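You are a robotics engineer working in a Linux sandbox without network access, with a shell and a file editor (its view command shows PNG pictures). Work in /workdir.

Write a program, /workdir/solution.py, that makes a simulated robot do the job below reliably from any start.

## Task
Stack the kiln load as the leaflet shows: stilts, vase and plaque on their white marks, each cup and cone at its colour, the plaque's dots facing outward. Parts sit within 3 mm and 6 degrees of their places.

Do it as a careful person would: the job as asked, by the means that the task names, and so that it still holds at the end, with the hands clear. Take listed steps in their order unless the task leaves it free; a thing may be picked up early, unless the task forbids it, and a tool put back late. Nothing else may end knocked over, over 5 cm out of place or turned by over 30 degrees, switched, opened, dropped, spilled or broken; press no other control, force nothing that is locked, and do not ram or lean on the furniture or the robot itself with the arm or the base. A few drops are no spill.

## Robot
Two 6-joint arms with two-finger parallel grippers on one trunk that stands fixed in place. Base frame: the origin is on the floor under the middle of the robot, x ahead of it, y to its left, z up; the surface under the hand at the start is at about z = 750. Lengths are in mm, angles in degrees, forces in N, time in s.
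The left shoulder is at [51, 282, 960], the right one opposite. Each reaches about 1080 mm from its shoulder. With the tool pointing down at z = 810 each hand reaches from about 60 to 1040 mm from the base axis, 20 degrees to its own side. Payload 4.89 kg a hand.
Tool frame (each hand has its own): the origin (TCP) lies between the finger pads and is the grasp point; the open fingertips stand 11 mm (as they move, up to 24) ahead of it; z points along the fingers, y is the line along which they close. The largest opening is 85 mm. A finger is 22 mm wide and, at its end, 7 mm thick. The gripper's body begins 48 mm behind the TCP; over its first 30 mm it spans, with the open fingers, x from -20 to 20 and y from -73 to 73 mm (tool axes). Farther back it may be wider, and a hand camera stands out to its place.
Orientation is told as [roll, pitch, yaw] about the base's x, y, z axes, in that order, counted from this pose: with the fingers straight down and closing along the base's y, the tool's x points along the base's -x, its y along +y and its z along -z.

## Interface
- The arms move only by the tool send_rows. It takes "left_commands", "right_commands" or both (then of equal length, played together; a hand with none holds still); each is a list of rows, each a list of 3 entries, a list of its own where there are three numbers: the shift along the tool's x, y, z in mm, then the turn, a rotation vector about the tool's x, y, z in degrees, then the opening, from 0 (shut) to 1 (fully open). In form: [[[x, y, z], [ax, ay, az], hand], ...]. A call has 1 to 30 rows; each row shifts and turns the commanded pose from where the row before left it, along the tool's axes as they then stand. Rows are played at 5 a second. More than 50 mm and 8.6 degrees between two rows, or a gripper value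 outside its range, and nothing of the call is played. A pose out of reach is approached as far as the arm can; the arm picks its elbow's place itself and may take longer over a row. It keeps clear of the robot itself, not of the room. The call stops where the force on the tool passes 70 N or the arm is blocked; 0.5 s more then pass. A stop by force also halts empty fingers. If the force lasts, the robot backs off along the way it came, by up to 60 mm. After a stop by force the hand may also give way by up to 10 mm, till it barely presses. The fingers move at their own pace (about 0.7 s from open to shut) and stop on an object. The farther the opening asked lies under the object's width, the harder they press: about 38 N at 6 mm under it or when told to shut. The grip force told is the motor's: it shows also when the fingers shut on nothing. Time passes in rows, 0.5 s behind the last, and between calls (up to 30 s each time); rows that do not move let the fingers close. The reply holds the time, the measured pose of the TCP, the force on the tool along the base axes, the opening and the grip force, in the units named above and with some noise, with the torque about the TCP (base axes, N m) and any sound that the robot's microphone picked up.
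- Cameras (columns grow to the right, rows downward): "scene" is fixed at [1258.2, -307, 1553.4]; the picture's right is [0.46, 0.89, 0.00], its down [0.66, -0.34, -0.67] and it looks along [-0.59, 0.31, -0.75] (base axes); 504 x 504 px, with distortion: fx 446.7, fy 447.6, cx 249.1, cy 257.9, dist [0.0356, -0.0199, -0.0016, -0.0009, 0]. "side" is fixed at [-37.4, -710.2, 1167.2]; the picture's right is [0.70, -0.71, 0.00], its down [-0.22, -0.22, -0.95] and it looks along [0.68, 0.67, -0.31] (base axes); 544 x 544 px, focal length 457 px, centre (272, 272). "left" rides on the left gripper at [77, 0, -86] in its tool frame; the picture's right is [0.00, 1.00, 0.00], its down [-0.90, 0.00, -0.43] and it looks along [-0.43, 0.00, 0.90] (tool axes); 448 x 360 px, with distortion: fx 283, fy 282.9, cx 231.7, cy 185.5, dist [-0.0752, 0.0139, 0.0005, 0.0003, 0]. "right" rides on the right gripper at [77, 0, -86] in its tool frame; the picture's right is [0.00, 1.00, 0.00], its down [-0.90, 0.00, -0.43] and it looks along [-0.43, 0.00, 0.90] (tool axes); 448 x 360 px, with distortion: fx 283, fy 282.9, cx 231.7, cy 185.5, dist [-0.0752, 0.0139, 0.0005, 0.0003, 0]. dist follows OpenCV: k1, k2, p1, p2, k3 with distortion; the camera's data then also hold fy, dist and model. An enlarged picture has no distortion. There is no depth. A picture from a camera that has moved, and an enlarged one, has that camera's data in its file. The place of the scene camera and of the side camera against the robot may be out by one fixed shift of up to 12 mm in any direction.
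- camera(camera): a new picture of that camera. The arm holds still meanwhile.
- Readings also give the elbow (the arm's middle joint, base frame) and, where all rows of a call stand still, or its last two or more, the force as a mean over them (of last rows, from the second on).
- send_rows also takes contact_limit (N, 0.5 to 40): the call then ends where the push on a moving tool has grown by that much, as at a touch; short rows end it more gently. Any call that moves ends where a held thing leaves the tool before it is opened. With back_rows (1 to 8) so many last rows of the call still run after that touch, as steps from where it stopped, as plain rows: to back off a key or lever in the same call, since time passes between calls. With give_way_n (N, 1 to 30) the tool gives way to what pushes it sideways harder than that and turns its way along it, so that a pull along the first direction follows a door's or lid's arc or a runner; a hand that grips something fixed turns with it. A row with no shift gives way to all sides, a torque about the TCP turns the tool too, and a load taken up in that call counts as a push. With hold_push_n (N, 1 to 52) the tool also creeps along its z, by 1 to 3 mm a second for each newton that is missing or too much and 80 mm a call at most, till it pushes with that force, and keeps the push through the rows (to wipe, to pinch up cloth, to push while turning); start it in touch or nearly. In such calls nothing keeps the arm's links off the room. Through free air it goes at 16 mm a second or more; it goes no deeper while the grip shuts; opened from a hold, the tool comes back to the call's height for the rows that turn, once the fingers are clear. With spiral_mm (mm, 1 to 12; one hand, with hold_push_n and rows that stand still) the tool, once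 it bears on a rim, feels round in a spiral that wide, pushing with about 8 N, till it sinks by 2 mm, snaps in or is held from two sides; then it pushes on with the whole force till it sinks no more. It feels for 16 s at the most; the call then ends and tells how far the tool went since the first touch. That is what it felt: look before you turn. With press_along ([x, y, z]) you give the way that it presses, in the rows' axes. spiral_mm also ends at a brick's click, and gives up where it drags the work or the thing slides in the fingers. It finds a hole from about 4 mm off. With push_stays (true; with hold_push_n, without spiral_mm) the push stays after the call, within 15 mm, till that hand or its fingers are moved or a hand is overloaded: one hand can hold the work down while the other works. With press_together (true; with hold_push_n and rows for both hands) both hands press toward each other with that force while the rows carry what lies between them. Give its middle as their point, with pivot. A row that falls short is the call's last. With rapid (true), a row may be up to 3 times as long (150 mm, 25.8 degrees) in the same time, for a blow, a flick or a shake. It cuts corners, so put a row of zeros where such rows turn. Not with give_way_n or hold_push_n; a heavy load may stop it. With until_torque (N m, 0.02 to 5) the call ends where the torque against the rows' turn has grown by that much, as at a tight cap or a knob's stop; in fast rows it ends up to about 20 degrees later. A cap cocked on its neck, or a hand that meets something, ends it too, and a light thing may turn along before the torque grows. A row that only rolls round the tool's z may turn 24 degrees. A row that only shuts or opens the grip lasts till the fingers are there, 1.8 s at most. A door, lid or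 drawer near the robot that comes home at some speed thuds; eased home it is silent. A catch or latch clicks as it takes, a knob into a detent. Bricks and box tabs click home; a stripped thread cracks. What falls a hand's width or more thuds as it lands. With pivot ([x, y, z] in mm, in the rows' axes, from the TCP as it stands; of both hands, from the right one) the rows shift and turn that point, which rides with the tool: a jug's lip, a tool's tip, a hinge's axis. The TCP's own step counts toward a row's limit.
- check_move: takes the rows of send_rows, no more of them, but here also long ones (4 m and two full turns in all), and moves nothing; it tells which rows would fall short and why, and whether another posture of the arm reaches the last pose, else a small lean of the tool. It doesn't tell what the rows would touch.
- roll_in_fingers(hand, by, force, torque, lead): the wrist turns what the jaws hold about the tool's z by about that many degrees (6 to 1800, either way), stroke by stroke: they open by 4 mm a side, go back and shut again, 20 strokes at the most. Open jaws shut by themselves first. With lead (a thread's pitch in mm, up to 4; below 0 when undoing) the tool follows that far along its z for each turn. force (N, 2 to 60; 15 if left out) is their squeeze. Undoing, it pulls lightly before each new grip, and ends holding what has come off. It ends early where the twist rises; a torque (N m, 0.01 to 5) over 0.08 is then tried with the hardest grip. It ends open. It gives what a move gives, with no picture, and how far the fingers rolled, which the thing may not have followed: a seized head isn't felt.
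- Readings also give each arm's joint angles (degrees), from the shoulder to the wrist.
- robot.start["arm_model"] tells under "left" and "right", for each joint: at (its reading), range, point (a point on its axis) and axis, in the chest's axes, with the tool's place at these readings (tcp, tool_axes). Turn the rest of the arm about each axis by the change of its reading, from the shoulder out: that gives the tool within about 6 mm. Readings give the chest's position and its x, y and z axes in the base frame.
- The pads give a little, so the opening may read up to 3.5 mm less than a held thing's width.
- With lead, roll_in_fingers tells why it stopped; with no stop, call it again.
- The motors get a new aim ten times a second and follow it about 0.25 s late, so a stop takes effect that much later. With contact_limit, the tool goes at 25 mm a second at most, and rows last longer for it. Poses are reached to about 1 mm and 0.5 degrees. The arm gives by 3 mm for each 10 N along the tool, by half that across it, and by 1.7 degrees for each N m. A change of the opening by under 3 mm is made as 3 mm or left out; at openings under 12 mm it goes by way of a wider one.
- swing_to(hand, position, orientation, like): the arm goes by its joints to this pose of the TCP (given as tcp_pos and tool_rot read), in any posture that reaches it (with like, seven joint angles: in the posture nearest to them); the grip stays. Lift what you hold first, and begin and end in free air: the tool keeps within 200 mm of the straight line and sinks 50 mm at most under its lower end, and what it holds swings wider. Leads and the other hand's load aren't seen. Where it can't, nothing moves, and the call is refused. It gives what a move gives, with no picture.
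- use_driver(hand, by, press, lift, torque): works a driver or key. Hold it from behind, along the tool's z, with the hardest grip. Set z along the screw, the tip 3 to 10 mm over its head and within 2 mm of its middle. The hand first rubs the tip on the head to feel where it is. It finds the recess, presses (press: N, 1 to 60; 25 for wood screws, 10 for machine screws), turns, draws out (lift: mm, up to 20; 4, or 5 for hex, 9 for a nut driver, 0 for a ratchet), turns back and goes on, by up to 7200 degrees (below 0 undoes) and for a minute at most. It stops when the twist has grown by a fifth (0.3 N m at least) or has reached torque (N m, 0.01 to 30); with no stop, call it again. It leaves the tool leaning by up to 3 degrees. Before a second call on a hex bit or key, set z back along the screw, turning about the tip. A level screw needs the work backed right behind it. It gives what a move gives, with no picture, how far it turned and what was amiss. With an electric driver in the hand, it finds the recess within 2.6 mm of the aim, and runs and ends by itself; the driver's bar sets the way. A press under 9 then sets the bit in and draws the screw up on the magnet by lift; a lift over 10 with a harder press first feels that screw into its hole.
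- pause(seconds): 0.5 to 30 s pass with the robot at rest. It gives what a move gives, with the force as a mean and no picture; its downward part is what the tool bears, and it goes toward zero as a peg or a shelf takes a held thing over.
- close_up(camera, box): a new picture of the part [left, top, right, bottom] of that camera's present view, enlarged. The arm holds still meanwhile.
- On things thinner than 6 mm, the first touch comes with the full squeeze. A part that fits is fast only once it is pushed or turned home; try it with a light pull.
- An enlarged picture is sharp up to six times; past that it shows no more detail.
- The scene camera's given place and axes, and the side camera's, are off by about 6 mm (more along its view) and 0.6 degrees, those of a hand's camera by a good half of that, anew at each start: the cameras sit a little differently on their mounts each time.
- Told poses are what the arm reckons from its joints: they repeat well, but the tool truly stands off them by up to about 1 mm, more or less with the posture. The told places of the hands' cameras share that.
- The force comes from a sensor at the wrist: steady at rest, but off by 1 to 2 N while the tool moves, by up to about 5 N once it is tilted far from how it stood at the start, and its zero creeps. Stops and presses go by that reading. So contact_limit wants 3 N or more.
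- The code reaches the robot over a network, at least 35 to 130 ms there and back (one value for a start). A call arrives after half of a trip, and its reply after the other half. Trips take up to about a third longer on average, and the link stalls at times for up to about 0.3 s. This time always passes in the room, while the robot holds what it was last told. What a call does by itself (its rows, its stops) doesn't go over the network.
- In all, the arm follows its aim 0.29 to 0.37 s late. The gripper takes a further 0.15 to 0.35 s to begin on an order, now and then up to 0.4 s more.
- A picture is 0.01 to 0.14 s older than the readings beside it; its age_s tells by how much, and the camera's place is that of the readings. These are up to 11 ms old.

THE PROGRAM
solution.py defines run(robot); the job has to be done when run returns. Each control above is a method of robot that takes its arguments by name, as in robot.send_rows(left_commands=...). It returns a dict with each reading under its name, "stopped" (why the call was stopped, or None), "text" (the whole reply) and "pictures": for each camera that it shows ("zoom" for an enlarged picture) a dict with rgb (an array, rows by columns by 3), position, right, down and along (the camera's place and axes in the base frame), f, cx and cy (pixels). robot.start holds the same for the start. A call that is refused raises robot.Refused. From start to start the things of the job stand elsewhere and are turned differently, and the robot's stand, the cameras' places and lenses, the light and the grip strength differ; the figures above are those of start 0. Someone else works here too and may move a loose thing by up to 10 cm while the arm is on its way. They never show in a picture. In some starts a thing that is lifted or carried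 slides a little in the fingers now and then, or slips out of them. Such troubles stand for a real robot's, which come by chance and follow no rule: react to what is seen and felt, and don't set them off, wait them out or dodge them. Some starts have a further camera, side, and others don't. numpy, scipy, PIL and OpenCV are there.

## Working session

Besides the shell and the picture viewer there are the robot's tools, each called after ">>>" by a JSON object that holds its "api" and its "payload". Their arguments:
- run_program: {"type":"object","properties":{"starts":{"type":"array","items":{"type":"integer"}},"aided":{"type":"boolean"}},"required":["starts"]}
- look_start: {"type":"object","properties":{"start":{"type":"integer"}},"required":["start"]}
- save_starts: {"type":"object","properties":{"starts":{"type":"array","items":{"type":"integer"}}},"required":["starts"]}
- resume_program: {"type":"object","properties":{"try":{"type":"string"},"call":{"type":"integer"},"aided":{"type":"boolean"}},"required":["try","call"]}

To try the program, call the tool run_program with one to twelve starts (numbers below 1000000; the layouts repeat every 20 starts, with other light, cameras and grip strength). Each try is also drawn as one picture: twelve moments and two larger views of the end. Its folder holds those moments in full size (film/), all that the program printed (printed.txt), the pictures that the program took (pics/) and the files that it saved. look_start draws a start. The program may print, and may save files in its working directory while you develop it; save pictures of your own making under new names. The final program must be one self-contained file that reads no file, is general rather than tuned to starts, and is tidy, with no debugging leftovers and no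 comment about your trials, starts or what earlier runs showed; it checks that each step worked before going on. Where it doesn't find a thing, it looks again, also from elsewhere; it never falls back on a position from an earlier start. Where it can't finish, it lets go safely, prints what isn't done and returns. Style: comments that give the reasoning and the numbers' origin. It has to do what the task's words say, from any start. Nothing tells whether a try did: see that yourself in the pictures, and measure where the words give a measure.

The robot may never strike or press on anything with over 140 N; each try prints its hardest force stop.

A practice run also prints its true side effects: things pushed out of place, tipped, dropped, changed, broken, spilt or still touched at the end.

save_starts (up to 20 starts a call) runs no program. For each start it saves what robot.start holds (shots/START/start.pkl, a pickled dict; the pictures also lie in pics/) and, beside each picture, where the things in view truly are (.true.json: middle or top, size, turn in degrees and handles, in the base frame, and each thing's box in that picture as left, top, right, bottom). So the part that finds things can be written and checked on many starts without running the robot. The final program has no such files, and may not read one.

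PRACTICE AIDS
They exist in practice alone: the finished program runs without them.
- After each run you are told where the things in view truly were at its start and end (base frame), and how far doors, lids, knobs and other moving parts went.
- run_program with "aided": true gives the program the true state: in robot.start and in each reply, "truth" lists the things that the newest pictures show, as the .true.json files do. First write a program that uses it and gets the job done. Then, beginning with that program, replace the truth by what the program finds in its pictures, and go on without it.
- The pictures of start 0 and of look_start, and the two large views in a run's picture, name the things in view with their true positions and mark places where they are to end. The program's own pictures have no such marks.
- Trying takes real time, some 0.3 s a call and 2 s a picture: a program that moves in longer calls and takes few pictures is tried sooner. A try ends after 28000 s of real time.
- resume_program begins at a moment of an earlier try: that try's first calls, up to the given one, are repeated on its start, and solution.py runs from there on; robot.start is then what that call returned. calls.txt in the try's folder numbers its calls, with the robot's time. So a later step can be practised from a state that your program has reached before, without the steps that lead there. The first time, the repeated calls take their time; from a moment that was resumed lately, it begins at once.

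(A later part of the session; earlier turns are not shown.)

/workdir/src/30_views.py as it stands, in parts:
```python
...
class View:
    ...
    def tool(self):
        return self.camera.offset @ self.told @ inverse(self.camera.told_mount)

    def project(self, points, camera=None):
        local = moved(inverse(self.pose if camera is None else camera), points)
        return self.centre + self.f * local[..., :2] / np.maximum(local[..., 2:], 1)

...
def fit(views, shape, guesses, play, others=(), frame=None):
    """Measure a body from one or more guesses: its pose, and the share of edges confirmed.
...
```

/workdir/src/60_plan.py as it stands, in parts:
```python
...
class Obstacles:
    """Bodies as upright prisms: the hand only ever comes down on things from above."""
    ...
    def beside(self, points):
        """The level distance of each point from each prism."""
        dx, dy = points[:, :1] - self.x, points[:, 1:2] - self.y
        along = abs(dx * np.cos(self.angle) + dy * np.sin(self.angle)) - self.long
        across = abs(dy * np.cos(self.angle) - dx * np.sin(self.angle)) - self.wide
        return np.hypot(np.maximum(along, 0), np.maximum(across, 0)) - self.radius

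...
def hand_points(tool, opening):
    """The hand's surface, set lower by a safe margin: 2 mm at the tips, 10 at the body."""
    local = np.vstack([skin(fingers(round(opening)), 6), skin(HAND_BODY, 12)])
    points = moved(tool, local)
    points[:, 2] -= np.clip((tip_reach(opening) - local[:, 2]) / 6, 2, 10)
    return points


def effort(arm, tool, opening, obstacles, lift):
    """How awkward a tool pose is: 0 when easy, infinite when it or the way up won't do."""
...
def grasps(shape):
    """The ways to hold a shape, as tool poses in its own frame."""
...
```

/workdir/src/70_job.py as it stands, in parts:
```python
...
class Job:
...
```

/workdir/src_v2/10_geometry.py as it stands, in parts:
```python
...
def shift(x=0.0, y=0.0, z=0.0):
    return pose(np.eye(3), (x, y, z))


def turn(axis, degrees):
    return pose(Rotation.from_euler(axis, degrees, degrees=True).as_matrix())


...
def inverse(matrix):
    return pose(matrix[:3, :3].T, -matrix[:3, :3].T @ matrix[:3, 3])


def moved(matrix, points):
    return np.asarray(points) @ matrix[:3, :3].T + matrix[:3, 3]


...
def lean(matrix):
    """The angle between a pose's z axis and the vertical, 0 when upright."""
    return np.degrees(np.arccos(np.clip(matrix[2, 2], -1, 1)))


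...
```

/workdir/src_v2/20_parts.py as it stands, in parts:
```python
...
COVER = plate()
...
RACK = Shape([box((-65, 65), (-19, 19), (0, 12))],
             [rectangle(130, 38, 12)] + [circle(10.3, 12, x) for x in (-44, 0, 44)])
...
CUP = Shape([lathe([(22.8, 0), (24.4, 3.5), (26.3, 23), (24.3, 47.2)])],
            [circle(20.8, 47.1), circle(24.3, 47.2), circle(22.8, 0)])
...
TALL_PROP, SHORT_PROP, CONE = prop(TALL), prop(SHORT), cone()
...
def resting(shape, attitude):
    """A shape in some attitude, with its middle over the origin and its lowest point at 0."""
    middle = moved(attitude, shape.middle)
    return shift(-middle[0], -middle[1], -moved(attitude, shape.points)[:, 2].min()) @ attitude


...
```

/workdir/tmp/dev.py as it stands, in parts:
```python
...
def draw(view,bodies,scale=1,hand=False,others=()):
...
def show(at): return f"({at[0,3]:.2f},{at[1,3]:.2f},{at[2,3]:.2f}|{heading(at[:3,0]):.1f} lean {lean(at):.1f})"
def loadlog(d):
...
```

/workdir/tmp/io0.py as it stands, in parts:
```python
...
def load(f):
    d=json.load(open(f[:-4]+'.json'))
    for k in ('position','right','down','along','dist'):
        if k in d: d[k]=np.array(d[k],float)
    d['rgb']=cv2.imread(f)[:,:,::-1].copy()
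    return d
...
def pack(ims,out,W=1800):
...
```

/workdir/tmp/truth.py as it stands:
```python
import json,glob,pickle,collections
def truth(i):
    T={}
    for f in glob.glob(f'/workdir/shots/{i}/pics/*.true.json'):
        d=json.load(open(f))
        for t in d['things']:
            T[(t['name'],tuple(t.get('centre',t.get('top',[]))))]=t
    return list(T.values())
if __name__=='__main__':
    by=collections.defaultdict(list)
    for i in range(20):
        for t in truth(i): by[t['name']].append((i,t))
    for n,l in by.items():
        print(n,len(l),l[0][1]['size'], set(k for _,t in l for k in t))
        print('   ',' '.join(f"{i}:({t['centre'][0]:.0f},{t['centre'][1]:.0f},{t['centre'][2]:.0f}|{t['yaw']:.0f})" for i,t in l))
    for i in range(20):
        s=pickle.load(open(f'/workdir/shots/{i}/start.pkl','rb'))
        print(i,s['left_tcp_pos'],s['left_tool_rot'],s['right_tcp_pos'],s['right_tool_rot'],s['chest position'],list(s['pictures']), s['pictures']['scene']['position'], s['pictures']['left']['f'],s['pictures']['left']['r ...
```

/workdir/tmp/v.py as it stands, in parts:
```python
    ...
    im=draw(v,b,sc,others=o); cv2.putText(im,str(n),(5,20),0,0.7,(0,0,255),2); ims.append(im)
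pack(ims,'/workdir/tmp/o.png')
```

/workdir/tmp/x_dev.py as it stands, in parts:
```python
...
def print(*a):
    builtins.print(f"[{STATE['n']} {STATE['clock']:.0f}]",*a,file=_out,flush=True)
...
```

>>> {"api": "run_program", "payload": {"starts": [10,12,1,3,7,13], "aided": true}}

```text
start 10: the program ran to its end; ended at 1049 s after 596 calls; force stops 0; side effects: none; picture: runs/017_start10/film.png
truly, at the start (base frame, mm): tall kiln prop middle [552.0, 203.0, 801.0], turned -147.0 degrees; tall kiln prop middle [805.0, 152.0, 801.0], turned 129.0 degrees; tall kiln prop middle [640.0, 452.0, 801.0], turned 57.0 degrees; short kiln prop middle [555.0, -318.0, 793.0], turned 5.0 degrees; short kiln prop middle [477.0, 11.0, 793.0], turned -84.0 degrees; short kiln prop middle [498.0, -157.0, 793.0], turned 144.0 degrees; kiln stilt middle [669.0, 274.0, 759.0], turned 87.0 degrees; unfired pink cup middle [409.0, 388.0, 773.0], turned -22.0 degrees; kiln stilt middle [577.0, 354.0, 759.0], turned 98.0 degrees; unfired blue cup middle [760.0, 557.0, 773.0], turned 80.0 degrees; kiln shelf middle [832.0, 324.0, 776.0], turned -86.0 degrees; kiln cover middle [805.0, -135.0, 776.0], turned -90.0 degrees; unfired green vase middle [559.0, -227.0, 776.0], turned -63.0 degrees; cone plaque middle [557.0, 32.0, 758.0], turned 2.0 degrees; yellow witness cone middle [611.0, -298.0, 777.0], turned -166.0 degrees; pink witness cone middle [713.0, -170.0, 754.0], turned -141.0 degrees
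truly, at the end (base frame, mm): tall kiln prop middle [651.0, 180.0, 820.0], turned -162.0 degrees; tall kiln prop middle [752.0, 101.0, 820.0], turned 129.0 degrees; tall kiln prop middle [651.0, 20.0, 820.0], turned 57.0 degrees; short kiln prop middle [555.0, -318.0, 793.0], turned 5.0 degrees; short kiln prop middle [477.0, 11.0, 793.0], turned -84.0 degrees; short kiln prop middle [498.0, -157.0, 793.0], turned 144.0 degrees; kiln stilt middle [700.0, 143.0, 779.0], turned 30.0 degrees; unfired pink cup middle [701.0, 142.0, 811.0], turned -52.0 degrees; kiln stilt middle [700.0, 57.0, 779.0], turned 30.0 degrees; unfired blue cup middle [701.0, 57.0, 811.0], turned 5.0 degrees; kiln shelf middle [700.0, 100.0, 859.0], turned -90.0 degrees; kiln cover middle [805.0, -135.0, 776.0], turned -90.0 degrees; unfired green vase middle [732.0, 167.0, 890.0], turned -38.0 degrees; cone plaque middle [655.0, 99.0, 872.0], turned -90.0 degrees; yellow witness cone middle [655.0, 129.0, 897.0], turned -90.0 degrees; pink witness cone middle [713.0, -170.0, 754.0], turned -141.0 degrees
placed 11

start 12: the program ran to its end; ended at 1042 s after 612 calls; force stops 0; side effects: none; picture: runs/017_start12/film.png
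truly, at the start (base frame, mm): tall kiln prop middle [855.0, 368.0, 801.0], turned -174.0 degrees; tall kiln prop middle [573.0, -61.0, 801.0], turned 114.0 degrees; tall kiln prop middle [580.0, 67.0, 801.0], turned -26.0 degrees; short kiln prop middle [823.0, 1.0, 793.0], turned 80.0 degrees; short kiln prop middle [780.0, -472.0, 793.0], turned 99.0 degrees; short kiln prop middle [627.0, -167.0, 793.0], turned 118.0 degrees; kiln stilt middle [649.0, 178.0, 759.0], turned -9.0 degrees; unfired pink cup middle [422.0, 264.0, 773.0], turned 43.0 degrees; kiln stilt middle [573.0, 155.0, 759.0], turned -173.0 degrees; unfired blue cup middle [534.0, 320.0, 773.0], turned 111.0 degrees; kiln shelf middle [829.0, 227.0, 776.0], turned -96.0 degrees; kiln cover middle [830.0, -219.0, 776.0], turned -87.0 degrees; unfired green vase middle [607.0, -394.0, 776.0], turned -81.0 degrees; cone plaque middle [704.0, -177.0, 758.0], turned -66.0 degrees; yellow witness cone middle [730.0, -392.0, 777.0], turned -1.0 degrees; pink witness cone middle [733.0, -271.0, 754.0], turned -87.0 degrees
truly, at the end (base frame, mm): tall kiln prop middle [650.0, -79.0, 820.0], turned -158.0 degrees; tall kiln prop middle [651.0, 80.0, 820.0], turned 129.0 degrees; tall kiln prop middle [753.0, 1.0, 820.0], turned -11.0 degrees; short kiln prop middle [823.0, 1.0, 793.0], turned 80.0 degrees; short kiln prop middle [780.0, -472.0, 793.0], turned 99.0 degrees; short kiln prop middle [627.0, -167.0, 793.0], turned 118.0 degrees; kiln stilt middle [700.0, 43.0, 779.0], turned 30.0 degrees; unfired pink cup middle [700.0, 43.0, 811.0], turned 28.0 degrees; kiln stilt middle [700.0, -42.0, 779.0], turned 150.0 degrees; unfired blue cup middle [701.0, -43.0, 811.0], turned 81.0 degrees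; kiln shelf middle [700.0, 0.0, 859.0], turned -90.0 degrees; kiln cover middle [830.0, -219.0, 776.0], turned -87.0 degrees; unfired green vase middle [732.0, 68.0, 890.0], turned -35.0 degrees; cone plaque middle [655.0, 0.0, 872.0], turned -90.0 degrees; yellow witness cone middle [651.0, 32.0, 897.0], turned 30.0 degrees; pink witness cone middle [733.0, -271.0, 754.0], turned -87.0 degrees
placed 11

start 1: the program ran to its end; ended at 1447 s after 785 calls; force stops 0; side effects: none; picture: runs/017_start1/film.png
truly, at the start (base frame, mm): tall kiln prop middle [548.0, 297.0, 801.0], turned -35.0 degrees; tall kiln prop middle [524.0, 409.0, 801.0], turned -30.0 degrees; tall kiln prop middle [333.0, 435.0, 801.0], turned -167.0 degrees; short kiln prop middle [470.0, -332.0, 793.0], turned -2.0 degrees; short kiln prop middle [458.0, -97.0, 793.0], turned 42.0 degrees; short kiln prop middle [426.0, 63.0, 793.0], turned -54.0 degrees; kiln stilt middle [669.0, 258.0, 759.0], turned -140.0 degrees; unfired pink cup middle [437.0, 460.0, 773.0], turned 15.0 degrees; kiln stilt middle [491.0, 213.0, 759.0], turned 68.0 degrees; unfired blue cup middle [740.0, 540.0, 773.0], turned -11.0 degrees; kiln shelf middle [773.0, 329.0, 776.0], turned -88.0 degrees; kiln cover middle [740.0, -141.0, 776.0], turned -86.0 degrees; unfired green vase middle [650.0, -370.0, 776.0], turned 71.0 degrees; cone plaque middle [523.0, -73.0, 758.0], turned -71.0 degrees; yellow witness cone middle [726.0, -346.0, 777.0], turned 170.0 degrees; pink witness cone middle [600.0, -166.0, 781.0], turned -74.0 degrees
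truly, at the end (base frame, mm): tall kiln prop middle [548.0, 297.0, 801.0], turned -35.0 degrees; tall kiln prop middle [524.0, 409.0, 801.0], turned -30.0 degrees; tall kiln prop middle [333.0, 435.0, 801.0], turned -167.0 degrees; short kiln prop middle [470.0, -332.0, 793.0], turned -2.0 degrees; short kiln prop middle [458.0, -97.0, 793.0], turned 42.0 degrees; short kiln prop middle [426.0, 63.0, 793.0], turned -54.0 degrees; kiln stilt middle [650.0, 142.0, 779.0], turned -90.0 degrees; unfired pink cup middle [650.0, 143.0, 811.0], turned -15.0 degrees; kiln stilt middle [650.0, 57.0, 779.0], turned 30.0 degrees; unfired blue cup middle [359.0, 157.0, 775.0], turned 90.0 degrees; kiln shelf middle [773.0, 329.0, 776.0], turned -88.0 degrees; kiln cover middle [740.0, -141.0, 776.0], turned -86.0 degrees; unfired green vase middle [650.0, -370.0, 776.0], turned 71.0 degrees; cone plaque middle [523.0, -73.0, 758.0], turned -71.0 degrees; yellow witness cone middle [726.0, -346.0, 777.0], turned 170.0 degrees; pink witness cone middle [600.0, -166.0, 781.0], turned -74.0 degrees
placed 3

start 3: the program ran to its end; ended at 2532 s after 1039 calls; force stops 0; side effects: none; picture: runs/017_start3/film.png
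truly, at the start (base frame, mm): tall kiln prop middle [594.0, -125.0, 801.0], turned -42.0 degrees; tall kiln prop middle [907.0, 90.0, 801.0], turned 47.0 degrees; tall kiln prop middle [674.0, 160.0, 801.0], turned -119.0 degrees; short kiln prop middle [653.0, -2.0, 793.0], turned -146.0 degrees; short kiln prop middle [972.0, -409.0, 793.0], turned -64.0 degrees; short kiln prop middle [792.0, -449.0, 793.0], turned 134.0 degrees; kiln stilt middle [754.0, 163.0, 759.0], turned 92.0 degrees; unfired pink cup middle [536.0, 262.0, 773.0], turned -18.0 degrees; kiln stilt middle [772.0, 236.0, 759.0], turned 10.0 degrees; unfired blue cup middle [704.0, 310.0, 773.0], turned -168.0 degrees; kiln shelf middle [914.0, 255.0, 776.0], turned -76.0 degrees; kiln cover middle [918.0, -235.0, 776.0], turned -86.0 degrees; unfired green vase middle [527.0, -274.0, 776.0], turned 9.0 degrees; cone plaque middle [765.0, -190.0, 758.0], turned 75.0 degrees; yellow witness cone middle [656.0, -413.0, 777.0], turned -130.0 degrees; pink witness cone middle [694.0, -139.0, 777.0], turned -9.0 degrees
truly, at the end (base frame, mm): tall kiln prop middle [640.0, -157.0, 764.0], turned -120.0 degrees; tall kiln prop middle [510.0, 1.0, 801.0], turned 49.0 degrees; tall kiln prop middle [801.0, 128.0, 783.0], turned 153.0 degrees; short kiln prop middle [622.0, 21.0, 793.0], turned -176.0 degrees; short kiln prop middle [972.0, -409.0, 793.0], turned -64.0 degrees; short kiln prop middle [792.0, -449.0, 793.0], turned 134.0 degrees; kiln stilt middle [800.0, 43.0, 779.0], turned 30.0 degrees; unfired pink cup middle [610.0, 202.0, 774.0], turned -65.0 degrees; kiln stilt middle [806.0, -39.0, 779.0], turned 29.0 degrees; unfired blue cup middle [806.0, -46.0, 811.0], turned 139.0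 degrees; kiln shelf middle [726.0, 40.0, 785.0], turned -117.0 degrees; kiln cover middle [918.0, -235.0, 776.0], turned -86.0 degrees; unfired green vase middle [527.0, -274.0, 776.0], turned 9.0 degrees; cone plaque middle [765.0, -190.0, 758.0], turned 75.0 degrees; yellow witness cone middle [656.0, -413.0, 777.0], turned -130.0 degrees; pink witness cone middle [681.0, -199.0, 757.0], turned 67.0 degrees
placed 0

start 7: the program ran to its end; ended at 817 s after 435 calls; force stops 0; side effects: none; picture: runs/017_start7/film.png
truly, at the start (base frame, mm): tall kiln prop middle [855.0, 33.0, 801.0], turned -148.0 degrees; tall kiln prop middle [515.0, 91.0, 801.0], turned 53.0 degrees; tall kiln prop middle [513.0, 183.0, 801.0], turned -166.0 degrees; short kiln prop middle [530.0, -183.0, 793.0], turned -148.0 degrees; short kiln prop middle [569.0, 27.0, 793.0], turned 45.0 degrees; short kiln prop middle [503.0, -116.0, 793.0], turned 53.0 degrees; kiln stilt middle [686.0, 174.0, 759.0], turned 54.0 degrees; unfired pink cup middle [446.0, 419.0, 773.0], turned -34.0 degrees; kiln stilt middle [680.0, 256.0, 759.0], turned 157.0 degrees; unfired blue cup middle [601.0, 270.0, 773.0], turned 10.0 degrees; kiln shelf middle [805.0, 232.0, 776.0], turned -90.0 degrees; kiln cover middle [824.0, -234.0, 776.0], turned -90.0 degrees; unfired green vase middle [591.0, -289.0, 776.0], turned -154.0 degrees; cone plaque middle [688.0, -176.0, 758.0], turned -91.0 degrees; yellow witness cone middle [660.0, -447.0, 777.0], turned -8.0 degrees; pink witness cone middle [640.0, -208.0, 777.0], turned 32.0 degrees
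truly, at the end (base frame, mm): tall kiln prop middle [752.0, 0.0, 820.0], turned -133.0 degrees; tall kiln prop middle [650.0, 81.0, 820.0], turned 52.0 degrees; tall kiln prop middle [650.0, -80.0, 820.0], turned 178.0 degrees; short kiln prop middle [650.0, -80.0, 907.0], turned -147.0 degrees; short kiln prop middle [752.0, 0.0, 907.0], turned 63.0 degrees; short kiln prop middle [650.0, 80.0, 907.0], turned 37.0 degrees; kiln stilt middle [700.0, 43.0, 779.0], turned 30.0 degrees; unfired pink cup middle [701.0, 43.0, 811.0], turned -65.0 degrees; kiln stilt middle [700.0, -42.0, 779.0], turned 150.0 degrees; unfired blue cup middle [700.0, -43.0, 811.0], turned -20.0 degrees; kiln shelf middle [700.0, 0.0, 859.0], turned -90.0 degrees; kiln cover middle [700.0, 0.0, 938.0], turned -90.0 degrees; unfired green vase middle [733.0, 68.0, 890.0], turned -78.0 degrees; cone plaque middle [655.0, 0.0, 872.0], turned -90.0 degrees; yellow witness cone middle [652.0, 31.0, 897.0], turned 30.0 degrees; pink witness cone middle [656.0, 0.0, 897.0], turned -91.0 degrees
placed 17

start 13: the program ran to its end; ended at 828 s after 441 calls; force stops 0; side effects: none; picture: runs/017_start13/film.png
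truly, at the start (base frame, mm): tall kiln prop middle [434.0, -57.0, 801.0], turned 151.0 degrees; tall kiln prop middle [484.0, 64.0, 801.0], turned 104.0 degrees; tall kiln prop middle [530.0, -88.0, 801.0], turned -171.0 degrees; short kiln prop middle [640.0, -440.0, 793.0], turned 10.0 degrees; short kiln prop middle [511.0, 8.0, 793.0], turned 65.0 degrees; short kiln prop middle [578.0, -290.0, 793.0], turned 171.0 degrees; kiln stilt middle [628.0, 158.0, 759.0], turned -10.0 degrees; unfired pink cup middle [538.0, 180.0, 773.0], turned 11.0 degrees; kiln stilt middle [610.0, 244.0, 759.0], turned 10.0 degrees; unfired blue cup middle [678.0, 392.0, 773.0], turned 103.0 degrees; kiln shelf middle [769.0, 235.0, 776.0], turned -83.0 degrees; kiln cover middle [779.0, -237.0, 776.0], turned -94.0 degrees; unfired green vase middle [416.0, -245.0, 776.0], turned 54.0 degrees; cone plaque middle [549.0, -223.0, 758.0], turned -25.0 degrees; yellow witness cone middle [820.0, -399.0, 777.0], turned -29.0 degrees; pink witness cone middle [659.0, -255.0, 777.0], turned 70.0 degrees
truly, at the end (base frame, mm): tall kiln prop middle [601.0, -80.0, 820.0], turned 136.0 degrees; tall kiln prop middle [601.0, 80.0, 820.0], turned 105.0 degrees; tall kiln prop middle [702.0, 0.0, 820.0], turned -141.0 degrees; short kiln prop middle [600.0, -80.0, 907.0], turned 70.0 degrees; short kiln prop middle [702.0, 0.0, 907.0], turned 65.0 degrees; short kiln prop middle [600.0, 80.0, 907.0], turned -129.0 degrees; kiln stilt middle [649.0, 42.0, 779.0], turned 31.0 degrees; unfired pink cup middle [651.0, 43.0, 811.0], turned 11.0 degrees; kiln stilt middle [650.0, -43.0, 779.0], turned 30.0 degrees; unfired blue cup middle [650.0, -42.0, 811.0], turned 73.0 degrees;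 kiln shelf middle [650.0, 0.0, 859.0], turned -90.0 degrees; kiln cover middle [650.0, -1.0, 938.0], turned -90.0 degrees; unfired green vase middle [682.0, 68.0, 890.0], turned 84.0 degrees; cone plaque middle [605.0, 0.0, 872.0], turned -90.0 degrees; yellow witness cone middle [602.0, 31.0, 897.0], turned 30.0 degrees; pink witness cone middle [602.0, -3.0, 897.0], turned 150.0 degrees
placed 17
```

```bash
cd /workdir && for s in 10 12 1 3; do echo "=== $s"; grep -E "TROUBLE|NOTE|REPLY|Error|stop:" runs/017_start$s/log.txt | cut -c1-170 | head -14; done
```

```text
=== 10
[58 125] NOTE studied pink cone q=0.83 like 0.99 middle [ 712.  -171.5  757.6] lean 90
[297 574] NOTE sets aside green cone to [391.8 -82.7 750. ] lean 0
[307 592] TROUBLE Looking again, because no hand has room to take the pink cone.
[339 642] TROUBLE Looking again, because no hand has room to take the pink cone.
[371 693] TROUBLE Looking again, because no hand has room to take the pink cone.
[403 742] TROUBLE Looking again, because no hand has room to take the pink cone.
[435 793] TROUBLE Looking again, because no hand has room to take the pink cone.
[467 844] TROUBLE Looking again, because no hand has room to take the pink cone.
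[499 893] TROUBLE Looking again, because no hand has room to take the pink cone.
[531 944] TROUBLE Looking again, because no hand has room to take the pink cone.
[563 995] TROUBLE Looking again, because no hand has room to take the pink cone.
[595 1044] TROUBLE Looking again, because no hand has room to take the pink cone.
=== 12
[58 125] NOTE studied pink cone q=0.91 like 0.96 middle [ 733.2 -271.9  757.6] lean 90
[313 575] NOTE sets aside green cone to [511.5  -0.7 750. ] lean 0
[323 595] TROUBLE Looking again, because no hand has room to take the pink cone.
[355 645] TROUBLE Looking again, because no hand has room to take the pink cone.
[387 694] TROUBLE Looking again, because no hand has room to take the pink cone.
[419 742] TROUBLE Looking again, because no hand has room to take the pink cone.
[451 792] TROUBLE Looking again, because no hand has room to take the pink cone.
[483 842] TROUBLE Looking again, because no hand has room to take the pink cone.
[515 890] TROUBLE Looking again, because no hand has room to take the pink cone.
[547 940] TROUBLE Looking again, because no hand has room to take the pink cone.
[579 990] TROUBLE Looking again, because no hand has room to take the pink cone.
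[611 1037] TROUBLE Looking again, because no hand has room to take the pink cone.
=== 1
[123 238]       REPLY send_rows stopped in row 7 (left hand): the held thing left the tool; the commanded pose is now the measured one {"left joints allow a turn about th
[123 238] TROUBLE Looking again, because the left arm was stopped: stopped in row 7 (left hand): the held thing left the tool; the commanded pose is now the measured one.
[162 306] NOTE studied blue cup q=0.70 like 0.92 middle [768.4 476.9 774.2] lean 91
[168 323] NOTE sets aside blue cup to [381.1 148.  776.3] lean 90
[170 329] NOTE rival [-1.1 -0.   0.2  0.4 -0.6 -0. ]
[183 355] NOTE studied blue cup q=0.59 like 0.82 middle [359.3 160.3 773. ] lean 89
[189 373] NOTE sets aside blue cup to [360.6 -40.2 750. ] lean 0
[227 424] TROUBLE Looking again, because the blue cup does not go down onto its seat.
[267 495] NOTE studied blue cup q=0.70 like 0.97 middle [363.5 -40.7 773. ] lean 179
[274 520] NOTE sets aside blue cup to [384.2 159.8 776.3] lean 90
[276 525] NOTE rival [ 0.9 -0.5  1.1 -2.2 -0.3 -0. ]
[312 577] TROUBLE Looking again, because the blue cup does not go down onto its seat.
[353 650] NOTE studied blue cup q=0.60 like 0.90 middle [359.6 164.  775.4] lean 88
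[360 674] NOTE sets aside blue cup to [360.6 -40.2 750. ] lean 0
=== 3
[163 302]       REPLY send_rows stopped in row 5 (left hand): the held thing left the tool; the commanded pose is now the measured one {"left joints allow a turn about th
[163 302] TROUBLE Looking again, because the left arm was stopped: stopped in row 5 (left hand): the held thing left the tool; the commanded pose is now the measured one.
[202 372] NOTE studied tall prop q=0.83 like 0.80 middle [674.7 158.9 800.6] lean 0
[251 468]       REPLY send_rows stopped in row 18 (left hand): the held thing left the tool; the commanded pose is now the measured one {"left joints allow a turn about t
[251 468] TROUBLE Looking again, because the left arm was stopped: stopped in row 18 (left hand): the held thing left the tool; the commanded pose is now the measured one
[283 517] NOTE   inspected pink cup q=0.20
[283 517] NOTE   inspected blue cup q=0.09
[283 517] NOTE   inspected tall prop q=0.10
[283 517] NOTE   inspected tall prop q=0.15
[283 517] NOTE   inspected tall prop q=0.23
[290 535] NOTE studied tall prop q=0.43 like 0.36 middle [1037.3  416.   759.8] lean 89
[297 557] NOTE studied tall prop q=0.20 like 0.19 middle [ 889.6 -620.7  796.2] lean 19
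[303 574] NOTE studied tall prop q=0.32 like 0.34 middle [1015.  -237.9  834. ] lean 19
[310 598] NOTE studied tall prop q=0.28 like 0.37 middle [1037.1  102.4  760.6] lean 90
```

```bash
cd /workdir && sed -n '/\] shelf$/,/NOTE   inspected pink/p' runs/017_start3/log.txt | cut -c1-200 | grep -v confirm | head -40; grep -B6 -A3 "^\[163" runs/017_start3/log.txt | cut -c1-160| head -20; grep -B4 -A2 "^\[123" runs/017_start1/log.txt | cut -c1-160 | head; sed -n '248,252p;160,164p' runs/017_start3/calls.txt
```

```text
[243 448] shelf
[243 448]    plan left cost 4.6 lean 0 to 0 open 43
[246 458]    measured shelf q=0.97 moved [0.2 1.1 0.  0.  0.  0.1]
[250 463]    gripped q=0.93 opening 23.2 force [-1.2  0.9  1.1] moved [-0.  -0.3  0.  -0.   0.  -0. ]
[251 468]       TRUE kiln shelf [778.0, 8.0, 876.0] yaw -90.0 tilt 0
[251 468]       REPLY send_rows stopped in row 18 (left hand): the held thing left the tool; the commanded pose is now the measured one {"left joints allow a turn about the tool's z of": [190.0, -150.
[251 468] TROUBLE Looking again, because the left arm was stopped: stopped in row 18 (left hand): the held thing left the tool; the commanded pose is now the measured one.
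[283 517] NOTE   inspected pink cup q=0.20
[156 291]    measured tall prop q=0.85 moved [-0.8 -0.1  0.   0.   0.   0. ]
[156 291]    rests off 1.2 spin 0.0 [-1.2 -0.2]
[156 291] tall prop
[156 291]    plan left cost 0.2 lean 0 to 0 open 44
[158 294]    measured tall prop q=0.87 moved [0.3 0.6 0.  0.  0.  0. ]
[162 301]    gripped q=0.71 opening 27.6 force [-0.2  0.4  1.2] moved [ 0.1 -0.   0.   0.   0.   0. ]
[163 302]       REPLY send_rows stopped in row 5 (left hand): the held thing left the tool; the commanded pose is now the measured one {"left joints allow a tur
[163 302] TROUBLE Looking again, because the left arm was stopped: stopped in row 5 (left hand): the held thing left the tool; the commanded pose is now the mea
[189 338]       confirm tall prop 0.75
[189 338]       confirm short prop 0.95
[189 338]       confirm short prop 0.89
[116 225] blue cup
[116 225]    plan left cost 3.2 lean 10 to 10 open 66
[118 229]    measured blue cup q=0.92 moved [-0.4  0.5  0.   0.   0.   0. ]
[122 236]    gripped q=0.78 opening 49.7 force [0.5 0.6 0.5] moved [ 0.1 -0.4  0.   0.   0.   0. ]
[123 238]       TRUE unfired blue cup [767.0, 478.0, 775.0] yaw 24.0 tilt 91
[123 238]       REPLY send_rows stopped in row 7 (left hand): the held thing left the tool; the commanded pose is now the measured one {"left joints allow a tur
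[123 238] TROUBLE Looking again, because the left arm was stopped: stopped in row 7 (left hand): the held thing left the tool; the commanded pose is now the mea
[149 274]       confirm tall prop 0.89
[149 274]       confirm tall prop 0.87
160 298.7 s send_rows
161 300.7 s send_rows
162 300.7 s close_up
163 302.2 s send_rows
164 303.8 s send_rows
248 461.4 s send_rows
249 462.9 s send_rows
250 462.9 s close_up
251 467.5 s send_rows
252 469.0 s send_rows
```

View /workdir/runs/017_start3/film.png

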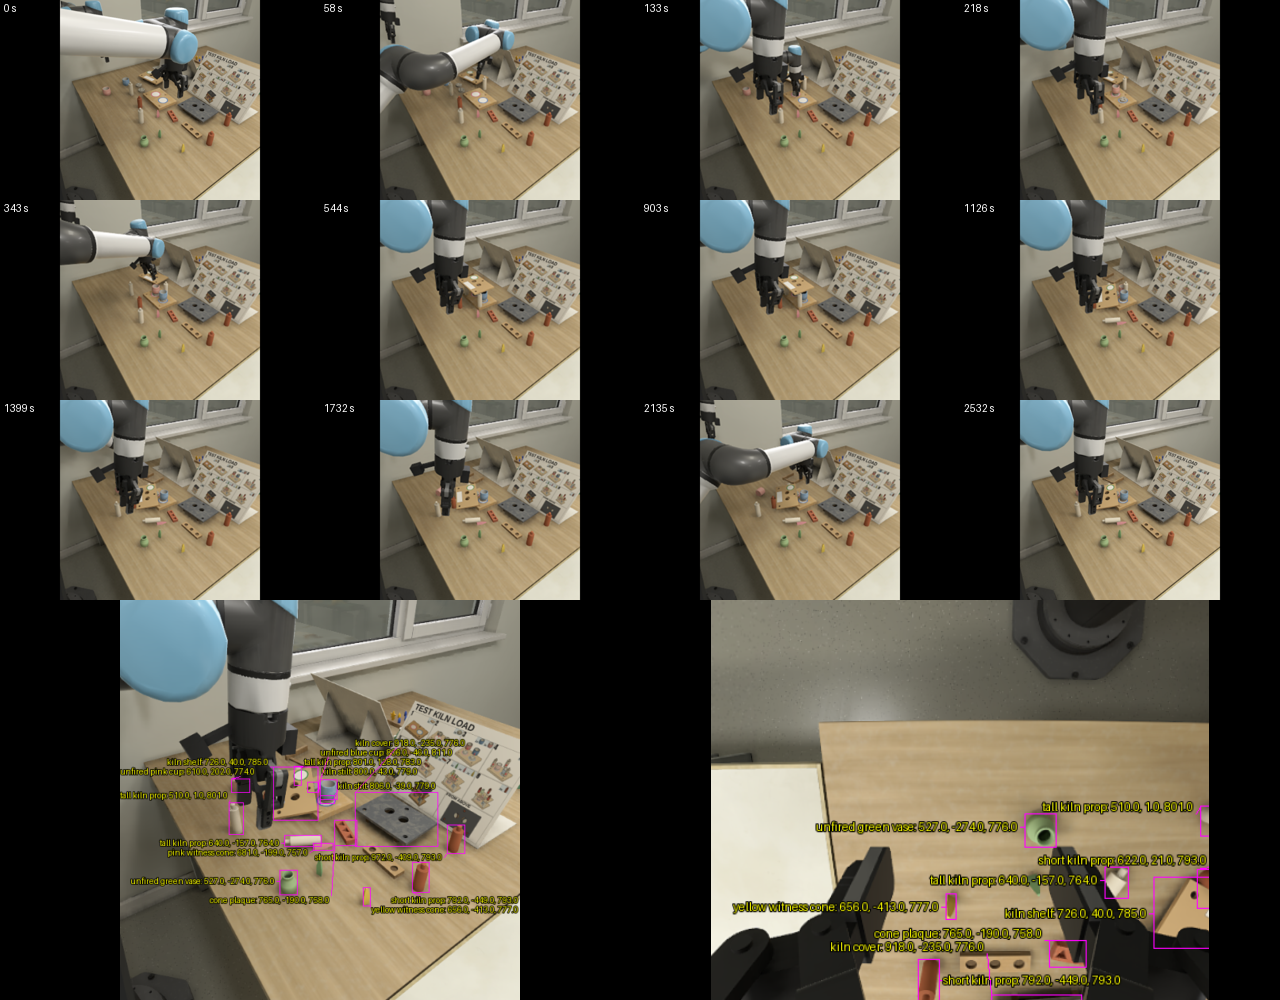

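```bash
cd /workdir && sed -n '/^\[162/,/^\[227/p' runs/017_start1/log.txt | cut -c1-170 | head -42; cat > tmp/s.py <<'E'
# usage: s.py run n... : raw views
from dev import *
V,c=loadlog(sys.argv[1]); ims=[]
for n in map(int,sys.argv[2:]):
    v=min(V,key=lambda v:abs(v.e['n']-n)); im=np.uint8(v.rgb[:,:,::-1]).copy(); cv2.putText(im,f"{v.e['n']} {v.tag}",(5,20),0,0.6,(0,0,255),2); ims.append(im)
pack(ims,'/workdir/tmp/o.png')
E
python3 tmp/s.py 017_start1 164 170 173 179 181 183 185 191
```

```text
[162 306] NOTE studied blue cup q=0.70 like 0.92 middle [768.4 476.9 774.2] lean 91
[162 306] blue cup
[162 306]    plan left cost 1.6 lean 1 to 0 open 66
[164 316]    measured blue cup q=0.51 moved [-0.6 -0.  -1.4 -0.   0.8 -0. ]
[168 323]    gripped q=0.56 opening 49.1 force [-0.5  0.2  0.5] moved [ 0.2 -0.  -0.3  0.   0.   0. ]
[168 323] NOTE sets aside blue cup to [381.1 148.  776.3] lean 90
[169 329]       TRUE unfired blue cup [362.0, 158.0, 910.0] yaw -119.0 tilt 91
[170 329]    in hand q=0.51 rival 0.67 open 48.9 change [ -0.    0.2  -2.1 -28.1  -1.   -0. ]
[170 329] NOTE rival [-1.1 -0.   0.2  0.4 -0.6 -0. ]
[171 335]       TRUE unfired blue cup [360.0, 160.0, 795.0] yaw -120.0 tilt 91
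[172 335]    in hand q=0.67 rival 0.66 open 48.9 change [-0.   0.   0.1  0.2  0.1 -0. ]
[173 338]       TRUE unfired blue cup [360.0, 160.0, 781.0] yaw -120.0 tilt 91
[174 340]       TRUE unfired blue cup [360.0, 161.0, 775.0] yaw -120.0 tilt 91
[175 340]    in hand q=0.66 rival 0.67 open 48.9 change [-0.   0.   0.1  0.1  0.2 -0. ]
[175 340]    down touched True off [-0.  -1.4  0.4 -0.2 -0.2 -0.1] force [0.2 0.2 0.7]
[183 355] NOTE studied blue cup q=0.59 like 0.82 middle [359.3 160.3 773. ] lean 89
[183 355]    plan left cost 12.2 lean 39 to 50 open 66
[185 367]    measured blue cup q=0.47 moved [ 0.4 -0.   0.6  0.  -0.1 -0. ]
[189 373]    gripped q=0.64 opening 49.7 force [-1.  -1.4 -0.2] moved [ 0.2  0.  -0.8  0.   0.   0. ]
[189 373] NOTE sets aside blue cup to [360.6 -40.2 750. ] lean 0
[190 378]       TRUE unfired blue cup [359.0, -40.0, 864.0] yaw -77.0 tilt 180
[191 378]    in hand q=0.76 rival 0.78 open 49.7 change [-0.6 -0.3  0.6  0.   2.   0. ]
[192 382]       TRUE unfired blue cup [360.0, -41.0, 793.0] yaw -78.0 tilt 178
[193 382]    in hand q=0.77 rival 0.77 open 49.7 change [ 0.  -0.   0.  -0.   0.1 -0. ]
[194 384]       TRUE unfired blue cup [359.0, -40.0, 780.0] yaw -77.0 tilt 178
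[196 386]    in hand q=0.72 rival 0.72 open 49.7 change [0.  0.  0.  0.1 0.1 0. ]
[196 386]    down touched False off [-0.3  0.4  4.6  0.2  0.1  0.1] force [2.2 0.7 2.2]
[199 389]    in hand q=0.77 rival 0.78 open 49.7 change [ 0.   0.  -0.  -0.2 -0.2 -0. ]
[202 394]    in hand q=0.77 rival 0.74 open 49.7 change [ 0.  -0.1  0.   0.2  0.1 -0. ]
[202 394]    down touched False off [0.4 0.2 5.4 0.1 0.  0.1] force [2.7 0.9 2.4]
[205 396]    in hand q=0.78 rival 0.79 open 49.7 change [ 0.   0.1 -0.  -0.1 -0.1  0. ]
[208 401]    in hand q=0.72 rival 0.72 open 49.7 change [ 0.  -0.5 -0.  -0.1  0.  -0. ]
[208 401]    down touched False off [ 0.2 -0.9  5.9  0.  -0.2 -0.4] force [2.2 0.5 1.9]
[211 404]    in hand q=0.76 rival 0.76 open 49.7 change [ 0.   0.2  0.   0.1 -0.   0. ]
[214 408]    in hand q=0.71 rival 0.71 open 49.7 change [-0.  -0.2 -0.  -0.   0.  -0. ]
[214 408]    down touched False off [ 0.6  0.6  6.1 -0.4 -0.1  0.1] force [2.  0.2 2.3]
[215 410]       TRUE unfired blue cup [359.0, -38.0, 792.0] yaw -77.0 tilt 177
[217 411]    in hand q=0.76 rival 0.76 open 49.7 change [-0.   0.2  0.   0.1 -0.   0. ]
[220 415]    in hand q=0.72 rival 0.72 open 49.7 change [-0.  -0.3  0.  -0.2  0.2 -0. ]
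[220 415]    down touched False off [-1.3  1.6  4.2  0.3 -0.3 -0.3] force [2.2 0.6 2.2]
[223 418]    in hand q=0.74 rival 0.77 open 49.7 change [ 0.   0.1 -0.   0.2 -0.1  0. ]
[226 422]    in hand q=0.71 rival 0.73 open 49.7 change [-0.  -0.1 -0.  -0.1  0.1 -0. ]
```

View /workdir/tmp/o.png

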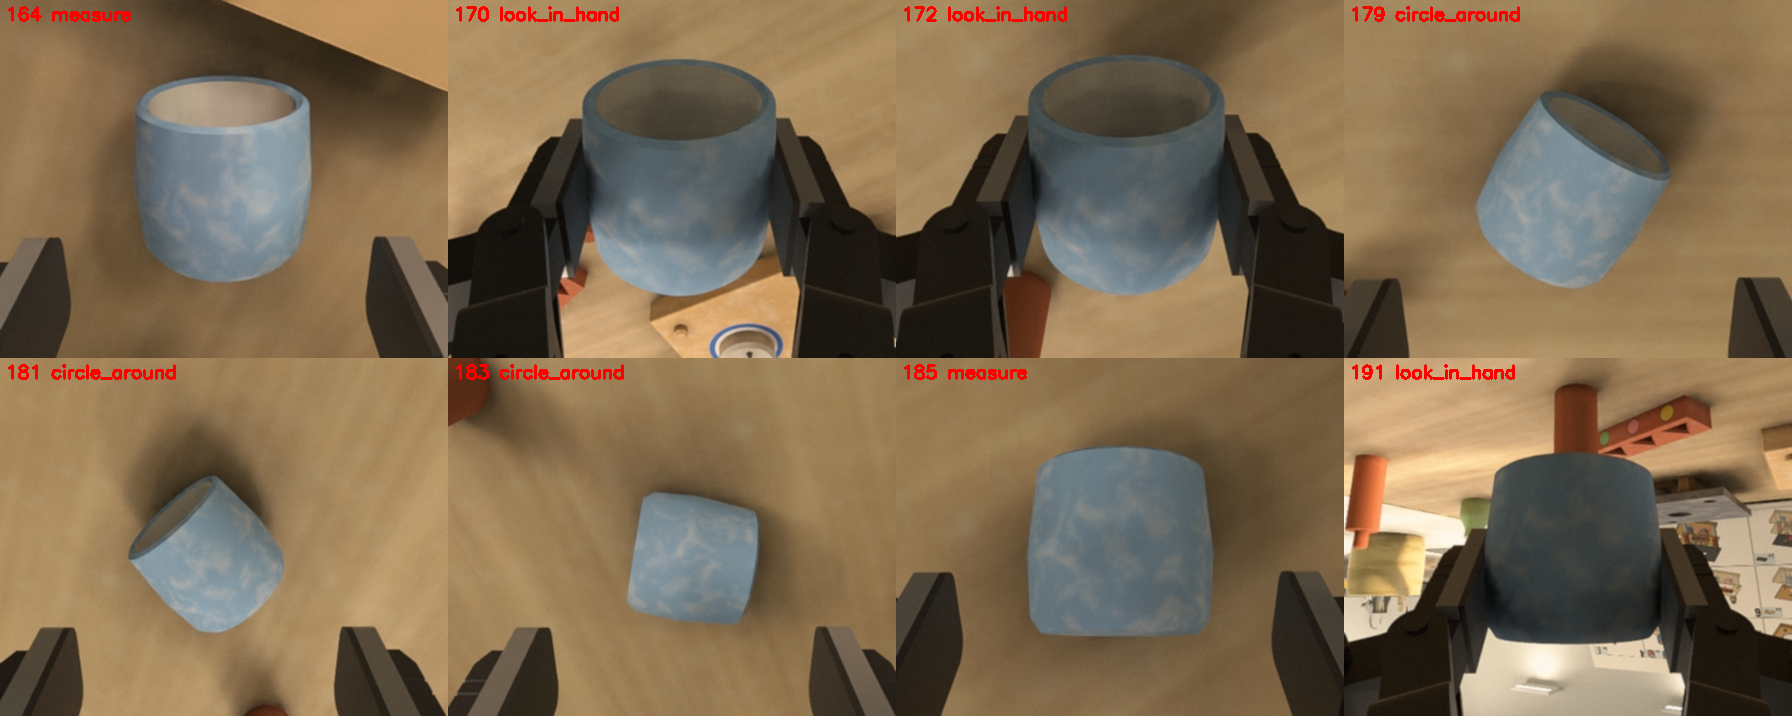

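```bash
cd /workdir && cat > solution.py <<'E'
import numpy as np
from scipy.spatial.transform import Rotation as R
def run(robot):
    s=robot.start
    M=R.from_euler('xyz',s['left_tool_rot'],degrees=True).as_matrix()@np.diag([-1,1,-1.])
    d=(M.T@[0,0,-1.5]).tolist()
    print(s['left_tcp_pos'],s['left_tool_rot'],s['left_joint angles'],s['left_elbow'])
    r=robot.check_move(left_commands=[[d,[0,0,0],0]]*6); print('CHECK',{k:v for k,v in r.items() if k not in('truth','pictures')})
    r=robot.send_rows(left_commands=[[d,[0,0,0],0]]*6,contact_limit=5); print('SEND',r['text'][:900])
    d=(M.T@[-300,0,0]).tolist()
    r=robot.check_move(left_commands=[[d,[0,0,0],0],[[0,0,0],[0,0,170],0],[[0,0,0],[0,0,170],0]]); print('CHECK',{k:v for k,v in r.items() if k not in('truth','pictures')})
E
```

```text
(no output)
```

>>> {"api": "resume_program", "payload": {"try": "017_start1", "call": 194}}

```text
start 1: the program ran to its end; ended at 387 s after 3 calls; force stops 0; side effects: kn cup blue is still touched; picture: runs/018_start1/film.png
truly, at the start (base frame, mm): tall kiln prop middle [548.0, 297.0, 801.0], turned -35.0 degrees; tall kiln prop middle [524.0, 409.0, 801.0], turned -30.0 degrees; tall kiln prop middle [333.0, 435.0, 801.0], turned -167.0 degrees; short kiln prop middle [470.0, -332.0, 793.0], turned -2.0 degrees; short kiln prop middle [458.0, -97.0, 793.0], turned 42.0 degrees; short kiln prop middle [426.0, 63.0, 793.0], turned -54.0 degrees; kiln stilt middle [669.0, 258.0, 759.0], turned -140.0 degrees; unfired pink cup middle [437.0, 460.0, 773.0], turned 15.0 degrees; kiln stilt middle [491.0, 213.0, 759.0], turned 68.0 degrees; unfired blue cup middle [740.0, 540.0, 773.0], turned -11.0 degrees; kiln shelf middle [773.0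, 329.0, 776.0], turned -88.0 degrees; kiln cover middle [740.0, -141.0, 776.0], turned -86.0 degrees; unfired green vase middle [650.0, -370.0, 776.0], turned 71.0 degrees; cone plaque middle [523.0, -73.0, 758.0], turned -71.0 degrees; yellow witness cone middle [726.0, -346.0, 777.0], turned 170.0 degrees; pink witness cone middle [600.0, -166.0, 781.0], turned -74.0 degrees
truly, at the end (base frame, mm): tall kiln prop middle [548.0, 297.0, 801.0], turned -35.0 degrees; tall kiln prop middle [524.0, 409.0, 801.0], turned -30.0 degrees; tall kiln prop middle [333.0, 435.0, 801.0], turned -167.0 degrees; short kiln prop middle [470.0, -332.0, 793.0], turned -2.0 degrees; short kiln prop middle [458.0, -97.0, 793.0], turned 42.0 degrees; short kiln prop middle [426.0, 63.0, 793.0], turned -54.0 degrees; kiln stilt middle [650.0, 142.0, 779.0], turned -90.0 degrees; unfired pink cup middle [650.0, 143.0, 811.0], turned -15.0 degrees; kiln stilt middle [650.0, 57.0, 779.0], turned 30.0 degrees; unfired blue cup middle [359.0, -40.0, 780.0], turned -77.0 degrees; kiln shelf middle [773.0, 329.0, 776.0], turned -88.0 degrees; kiln cover middle [740.0, -141.0, 776.0], turned -86.0 degrees; unfired green vase middle [650.0, -370.0, 776.0], turned 71.0 degrees; cone plaque middle [523.0, -73.0, 758.0], turned -71.0 degrees; yellow witness cone middle [726.0, -346.0, 777.0], turned 170.0 degrees; pink witness cone middle [600.0, -166.0, 781.0], turned -74.0 degrees
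[351.0, -36.0, 791.6] [0.0, -52.1, -30.0] [50.2, 46.0, 0.0, 135.7, 232.1, 105.8, 12.7] [249.9, 181.0, 1255.2]
CHECK {'stopped': None, 'text': 'every row is in reach', 'every row is in reach': ''}
SEND clock: 386.5
left_tcp_pos: [351.0, -36.0, 791.5]
left_tool_rot: [0.0, -52.1, -30.0]
left_ft_force: [2.0, 0.8, 2.4]
left_ft_torque: [0.03, 0.47, -0.17]
left_opening: 49.7
left_grip_force: 29.9
left_joint angles: [50.2, 46.0, 0.0, 135.8, 232.1, 105.8, 12.7]
left_elbow: [249.9, 181.0, 1255.2]
right_tcp_pos: [430.1, -381.5, 1108.6]
right_tool_rot: [0.3, 10.1, 0.1]
right_ft_force: [-1.2, 1.3, 0.0]
right_ft_torque: [-0.18, -0.17, 0.04]
right_opening: 64.5
right_grip_force: 0.0
right_joint angles: [-13.7, -13.4, 0.0, 104.8, 81.5, 92.1, -13.6]
right_elbow: [-34.1, -389.9, 1373.1]
left joints allow a turn about the tool's z of: [180.0, -160.0]
chest position: [-0.0, 0.1, 960.1]
chest axes: [[1.0, 0.0, 0.0], [0.0, 1.0, 0.0], [0.0, 0.0, 1.0]]
CHECK {'stopped': None, 'text': "left hand would fall short: row 1, 2, 3 (row 1: the arm would meet the robot's body; short by 242.0 mm and 0.0 degrees; no clear posture reaches the last pose from here)", 'left hand would fall short': "row 1, 2, 3 (row 1: the arm would meet the robot's body; short by 242.0 mm and 0.0 degrees; no clear posture reaches the last pose from here)"}
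```

```bash
cd /workdir && cat > tmp/p1.py <<'E'
from dev import *
class R: 
    start=pickle.load(open('/workdir/shots/0/start.pkl','rb'))
job=Job(R)
for run in ('017_start10','017_start12'):
    V,c=loadlog(run)
    f=[f for v in V for f in v.e['fits'] if v.tag=='measure'][-1]
    B=[(globals()[s],a) for s,a in f['others']]
    cone=[(s,a) for s,a in B if s is CONE and lean(a)>45][0]
    B=[b for b in B if b[1] is not cone[1]]
    print(run,'cone',cone[1].round(2)[:3].tolist(), [(show(a)) for s,a in B if s in(RACK,COVER)])
    ob=Obstacles(B)
    for g in grasps(CONE):
        if g.grounded and g.tool[0,1]>0:
            t=cone[1]@g.tool; P=hand_points(t,g.opening)
            d=np.where(P[:,2:]<ob.top,ob.beside(P),1000); k=np.unravel_index(d.argmin(),d.shape)
            print(g.opening,round(g.penalty,1),'lean',round(180-lean(t)),'minz %.1f gap %.1f'%(P[:,2].min(),d.min()),'top',ob.top[k[1]].round(),moved(inverse(t),P[k[0]]).round(),[round(effort(a,t,g.opening,ob,110),1) for a in job.arms])
E
cd tmp && python3 p1.py
```

```text
017_start10 cone [[0.78, 0.01, 0.63, 695.08], [0.63, -0.0, -0.78, -150.41], [-0.0, 1.0, -0.01, 755.43]] ['(668.75,-186.15,750.00|91.6 lean 0.0)', '(804.22,-136.23,772.00|-90.0 lean 0.0)']
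26 0.0 lean 45 minz 751.2 gap 0.0 top 781.0 [-27. -15. -29.] [inf, inf]
26 1.0 lean 35 minz 751.2 gap 0.0 top 781.0 [-25. -12. -19.] [inf, inf]
26 1.0 lean 55 minz 751.1 gap 0.0 top 781.0 [-28. -15. -30.] [inf, inf]
26 4.5 lean 0 minz 751.2 gap 0.0 top 781.0 [-11.  13.  -0.] [inf, inf]
26 6.0 lean 15 minz 751.3 gap 0.0 top 781.0 [-10.  13.   5.] [inf, inf]
26 7.5 lean 30 minz 751.3 gap 0.0 top 781.0 [-9. 13.  4.] [inf, inf]
26 9.0 lean 45 minz 751.2 gap 0.0 top 781.0 [-10.  13.  14.] [inf, inf]
18.5 12.0 lean 45 minz 751.0 gap 0.0 top 781.0 [-27. -22. -29.] [inf, inf]
18.5 13.0 lean 35 minz 751.0 gap 0.0 top 781.0 [-25. -11. -18.] [inf, inf]
18.5 13.0 lean 55 minz 750.9 gap 0.0 top 781.0 [-27. -22. -25.] [inf, inf]
18.5 16.5 lean 0 minz 750.8 gap 0.0 top 781.0 [-11.   9.   0.] [inf, inf]
18.5 18.0 lean 15 minz 751.0 gap 0.0 top 781.0 [-10.   9.   5.] [inf, inf]
18.5 19.5 lean 30 minz 751.0 gap 0.0 top 781.0 [-10.   9.   9.] [inf, inf]
18.5 21.0 lean 45 minz 751.0 gap 0.0 top 781.0 [-10.   9.  20.] [inf, inf]
017_start12 cone [[-0.05, 0.0, 1.0, 706.25], [1.0, 0.0, 0.05, -273.2], [-0.0, 1.0, -0.0, 755.29]] ['(686.82,-306.00,750.00|92.4 lean 0.0)', '(829.01,-218.30,772.00|-86.7 lean 0.0)']
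26 0.0 lean 45 minz 751.2 gap 0.0 top 781.0 [-27. -25. -29.] [inf, inf]
26 1.0 lean 35 minz 751.2 gap 0.0 top 781.0 [-25. -26. -19.] [inf, inf]
26 1.0 lean 55 minz 751.1 gap 0.0 top 781.0 [-28. -23. -47.] [inf, inf]
26 4.5 lean 0 minz 751.2 gap 0.0 top 781.0 [-11. -24.  -0.] [inf, inf]
26 6.0 lean 15 minz 751.3 gap 0.0 top 781.0 [-10. -23.   5.] [inf, inf]
26 7.5 lean 30 minz 751.3 gap 0.0 top 781.0 [-10. -22.  22.] [inf, inf]
26 9.0 lean 45 minz 751.2 gap 0.0 top 781.0 [-10. -20.  25.] [inf, inf]
18.5 12.0 lean 45 minz 751.0 gap 0.0 top 781.0 [-27. -22. -29.] [inf, inf]
18.5 13.0 lean 35 minz 751.0 gap 0.0 top 781.0 [-25. -22. -18.] [inf, inf]
18.5 13.0 lean 55 minz 750.9 gap 0.0 top 781.0 [-28. -21. -47.] [inf, inf]
18.5 16.5 lean 0 minz 750.9 gap 0.0 top 781.0 [-11. -22.   0.] [inf, inf]
18.5 18.0 lean 15 minz 751.0 gap 0.0 top 781.0 [-10. -22.   5.] [inf, inf]
18.5 19.5 lean 30 minz 751.0 gap 0.0 top 781.0 [-10. -17.  20.] [inf, inf]
18.5 21.0 lean 45 minz 751.0 gap 0.0 top 781.0 [-10. -16.  26.] [inf, inf]
```

```bash
cd /workdir && cat > tmp/p2.py <<'E'
from dev import *
V,c=loadlog('017_start1')
ims=[]
for ns,guess in (((179,181,183),shift(360,161,750)@resting(CUP,turn('z',-120)@turn('x',90))),):
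    vs=[v for v in V if v.e['n'] in ns]
    m=shift(*CUP.middle)
    for g in (guess,guess@m@turn('x',180)@inverse(m)):
        at,q=fit(vs,CUP,g,(3,3,4,9,9,9)); at,q=fit(vs,CUP,at,(1.5,1.5,1.5,3,3,3)); print(q,moved(at,CUP.middle),at[:3,2])
        for v in vs:
            im=draw(v,[(CUP,at)],2.4); p=v.project(moved(at,CUP.middle))*2.4
            x,y=int(p[0]),int(p[1]); ims.append(cv2.copyMakeBorder(im,260,260,260,260,0)[y+20:y+500,x+20:x+500])
cv2.imwrite('o.png',np.vstack([np.hstack(ims[:3]),np.hstack(ims[3:])]))
E
cd tmp && python3 p2.py
```

```text
0.6106237862717087 [359.71 160.22 773.63] [-0.86  0.51 -0.03]
0.5484266693501721 [359.35 160.34 773.75] [ 0.86 -0.5   0.01]
```

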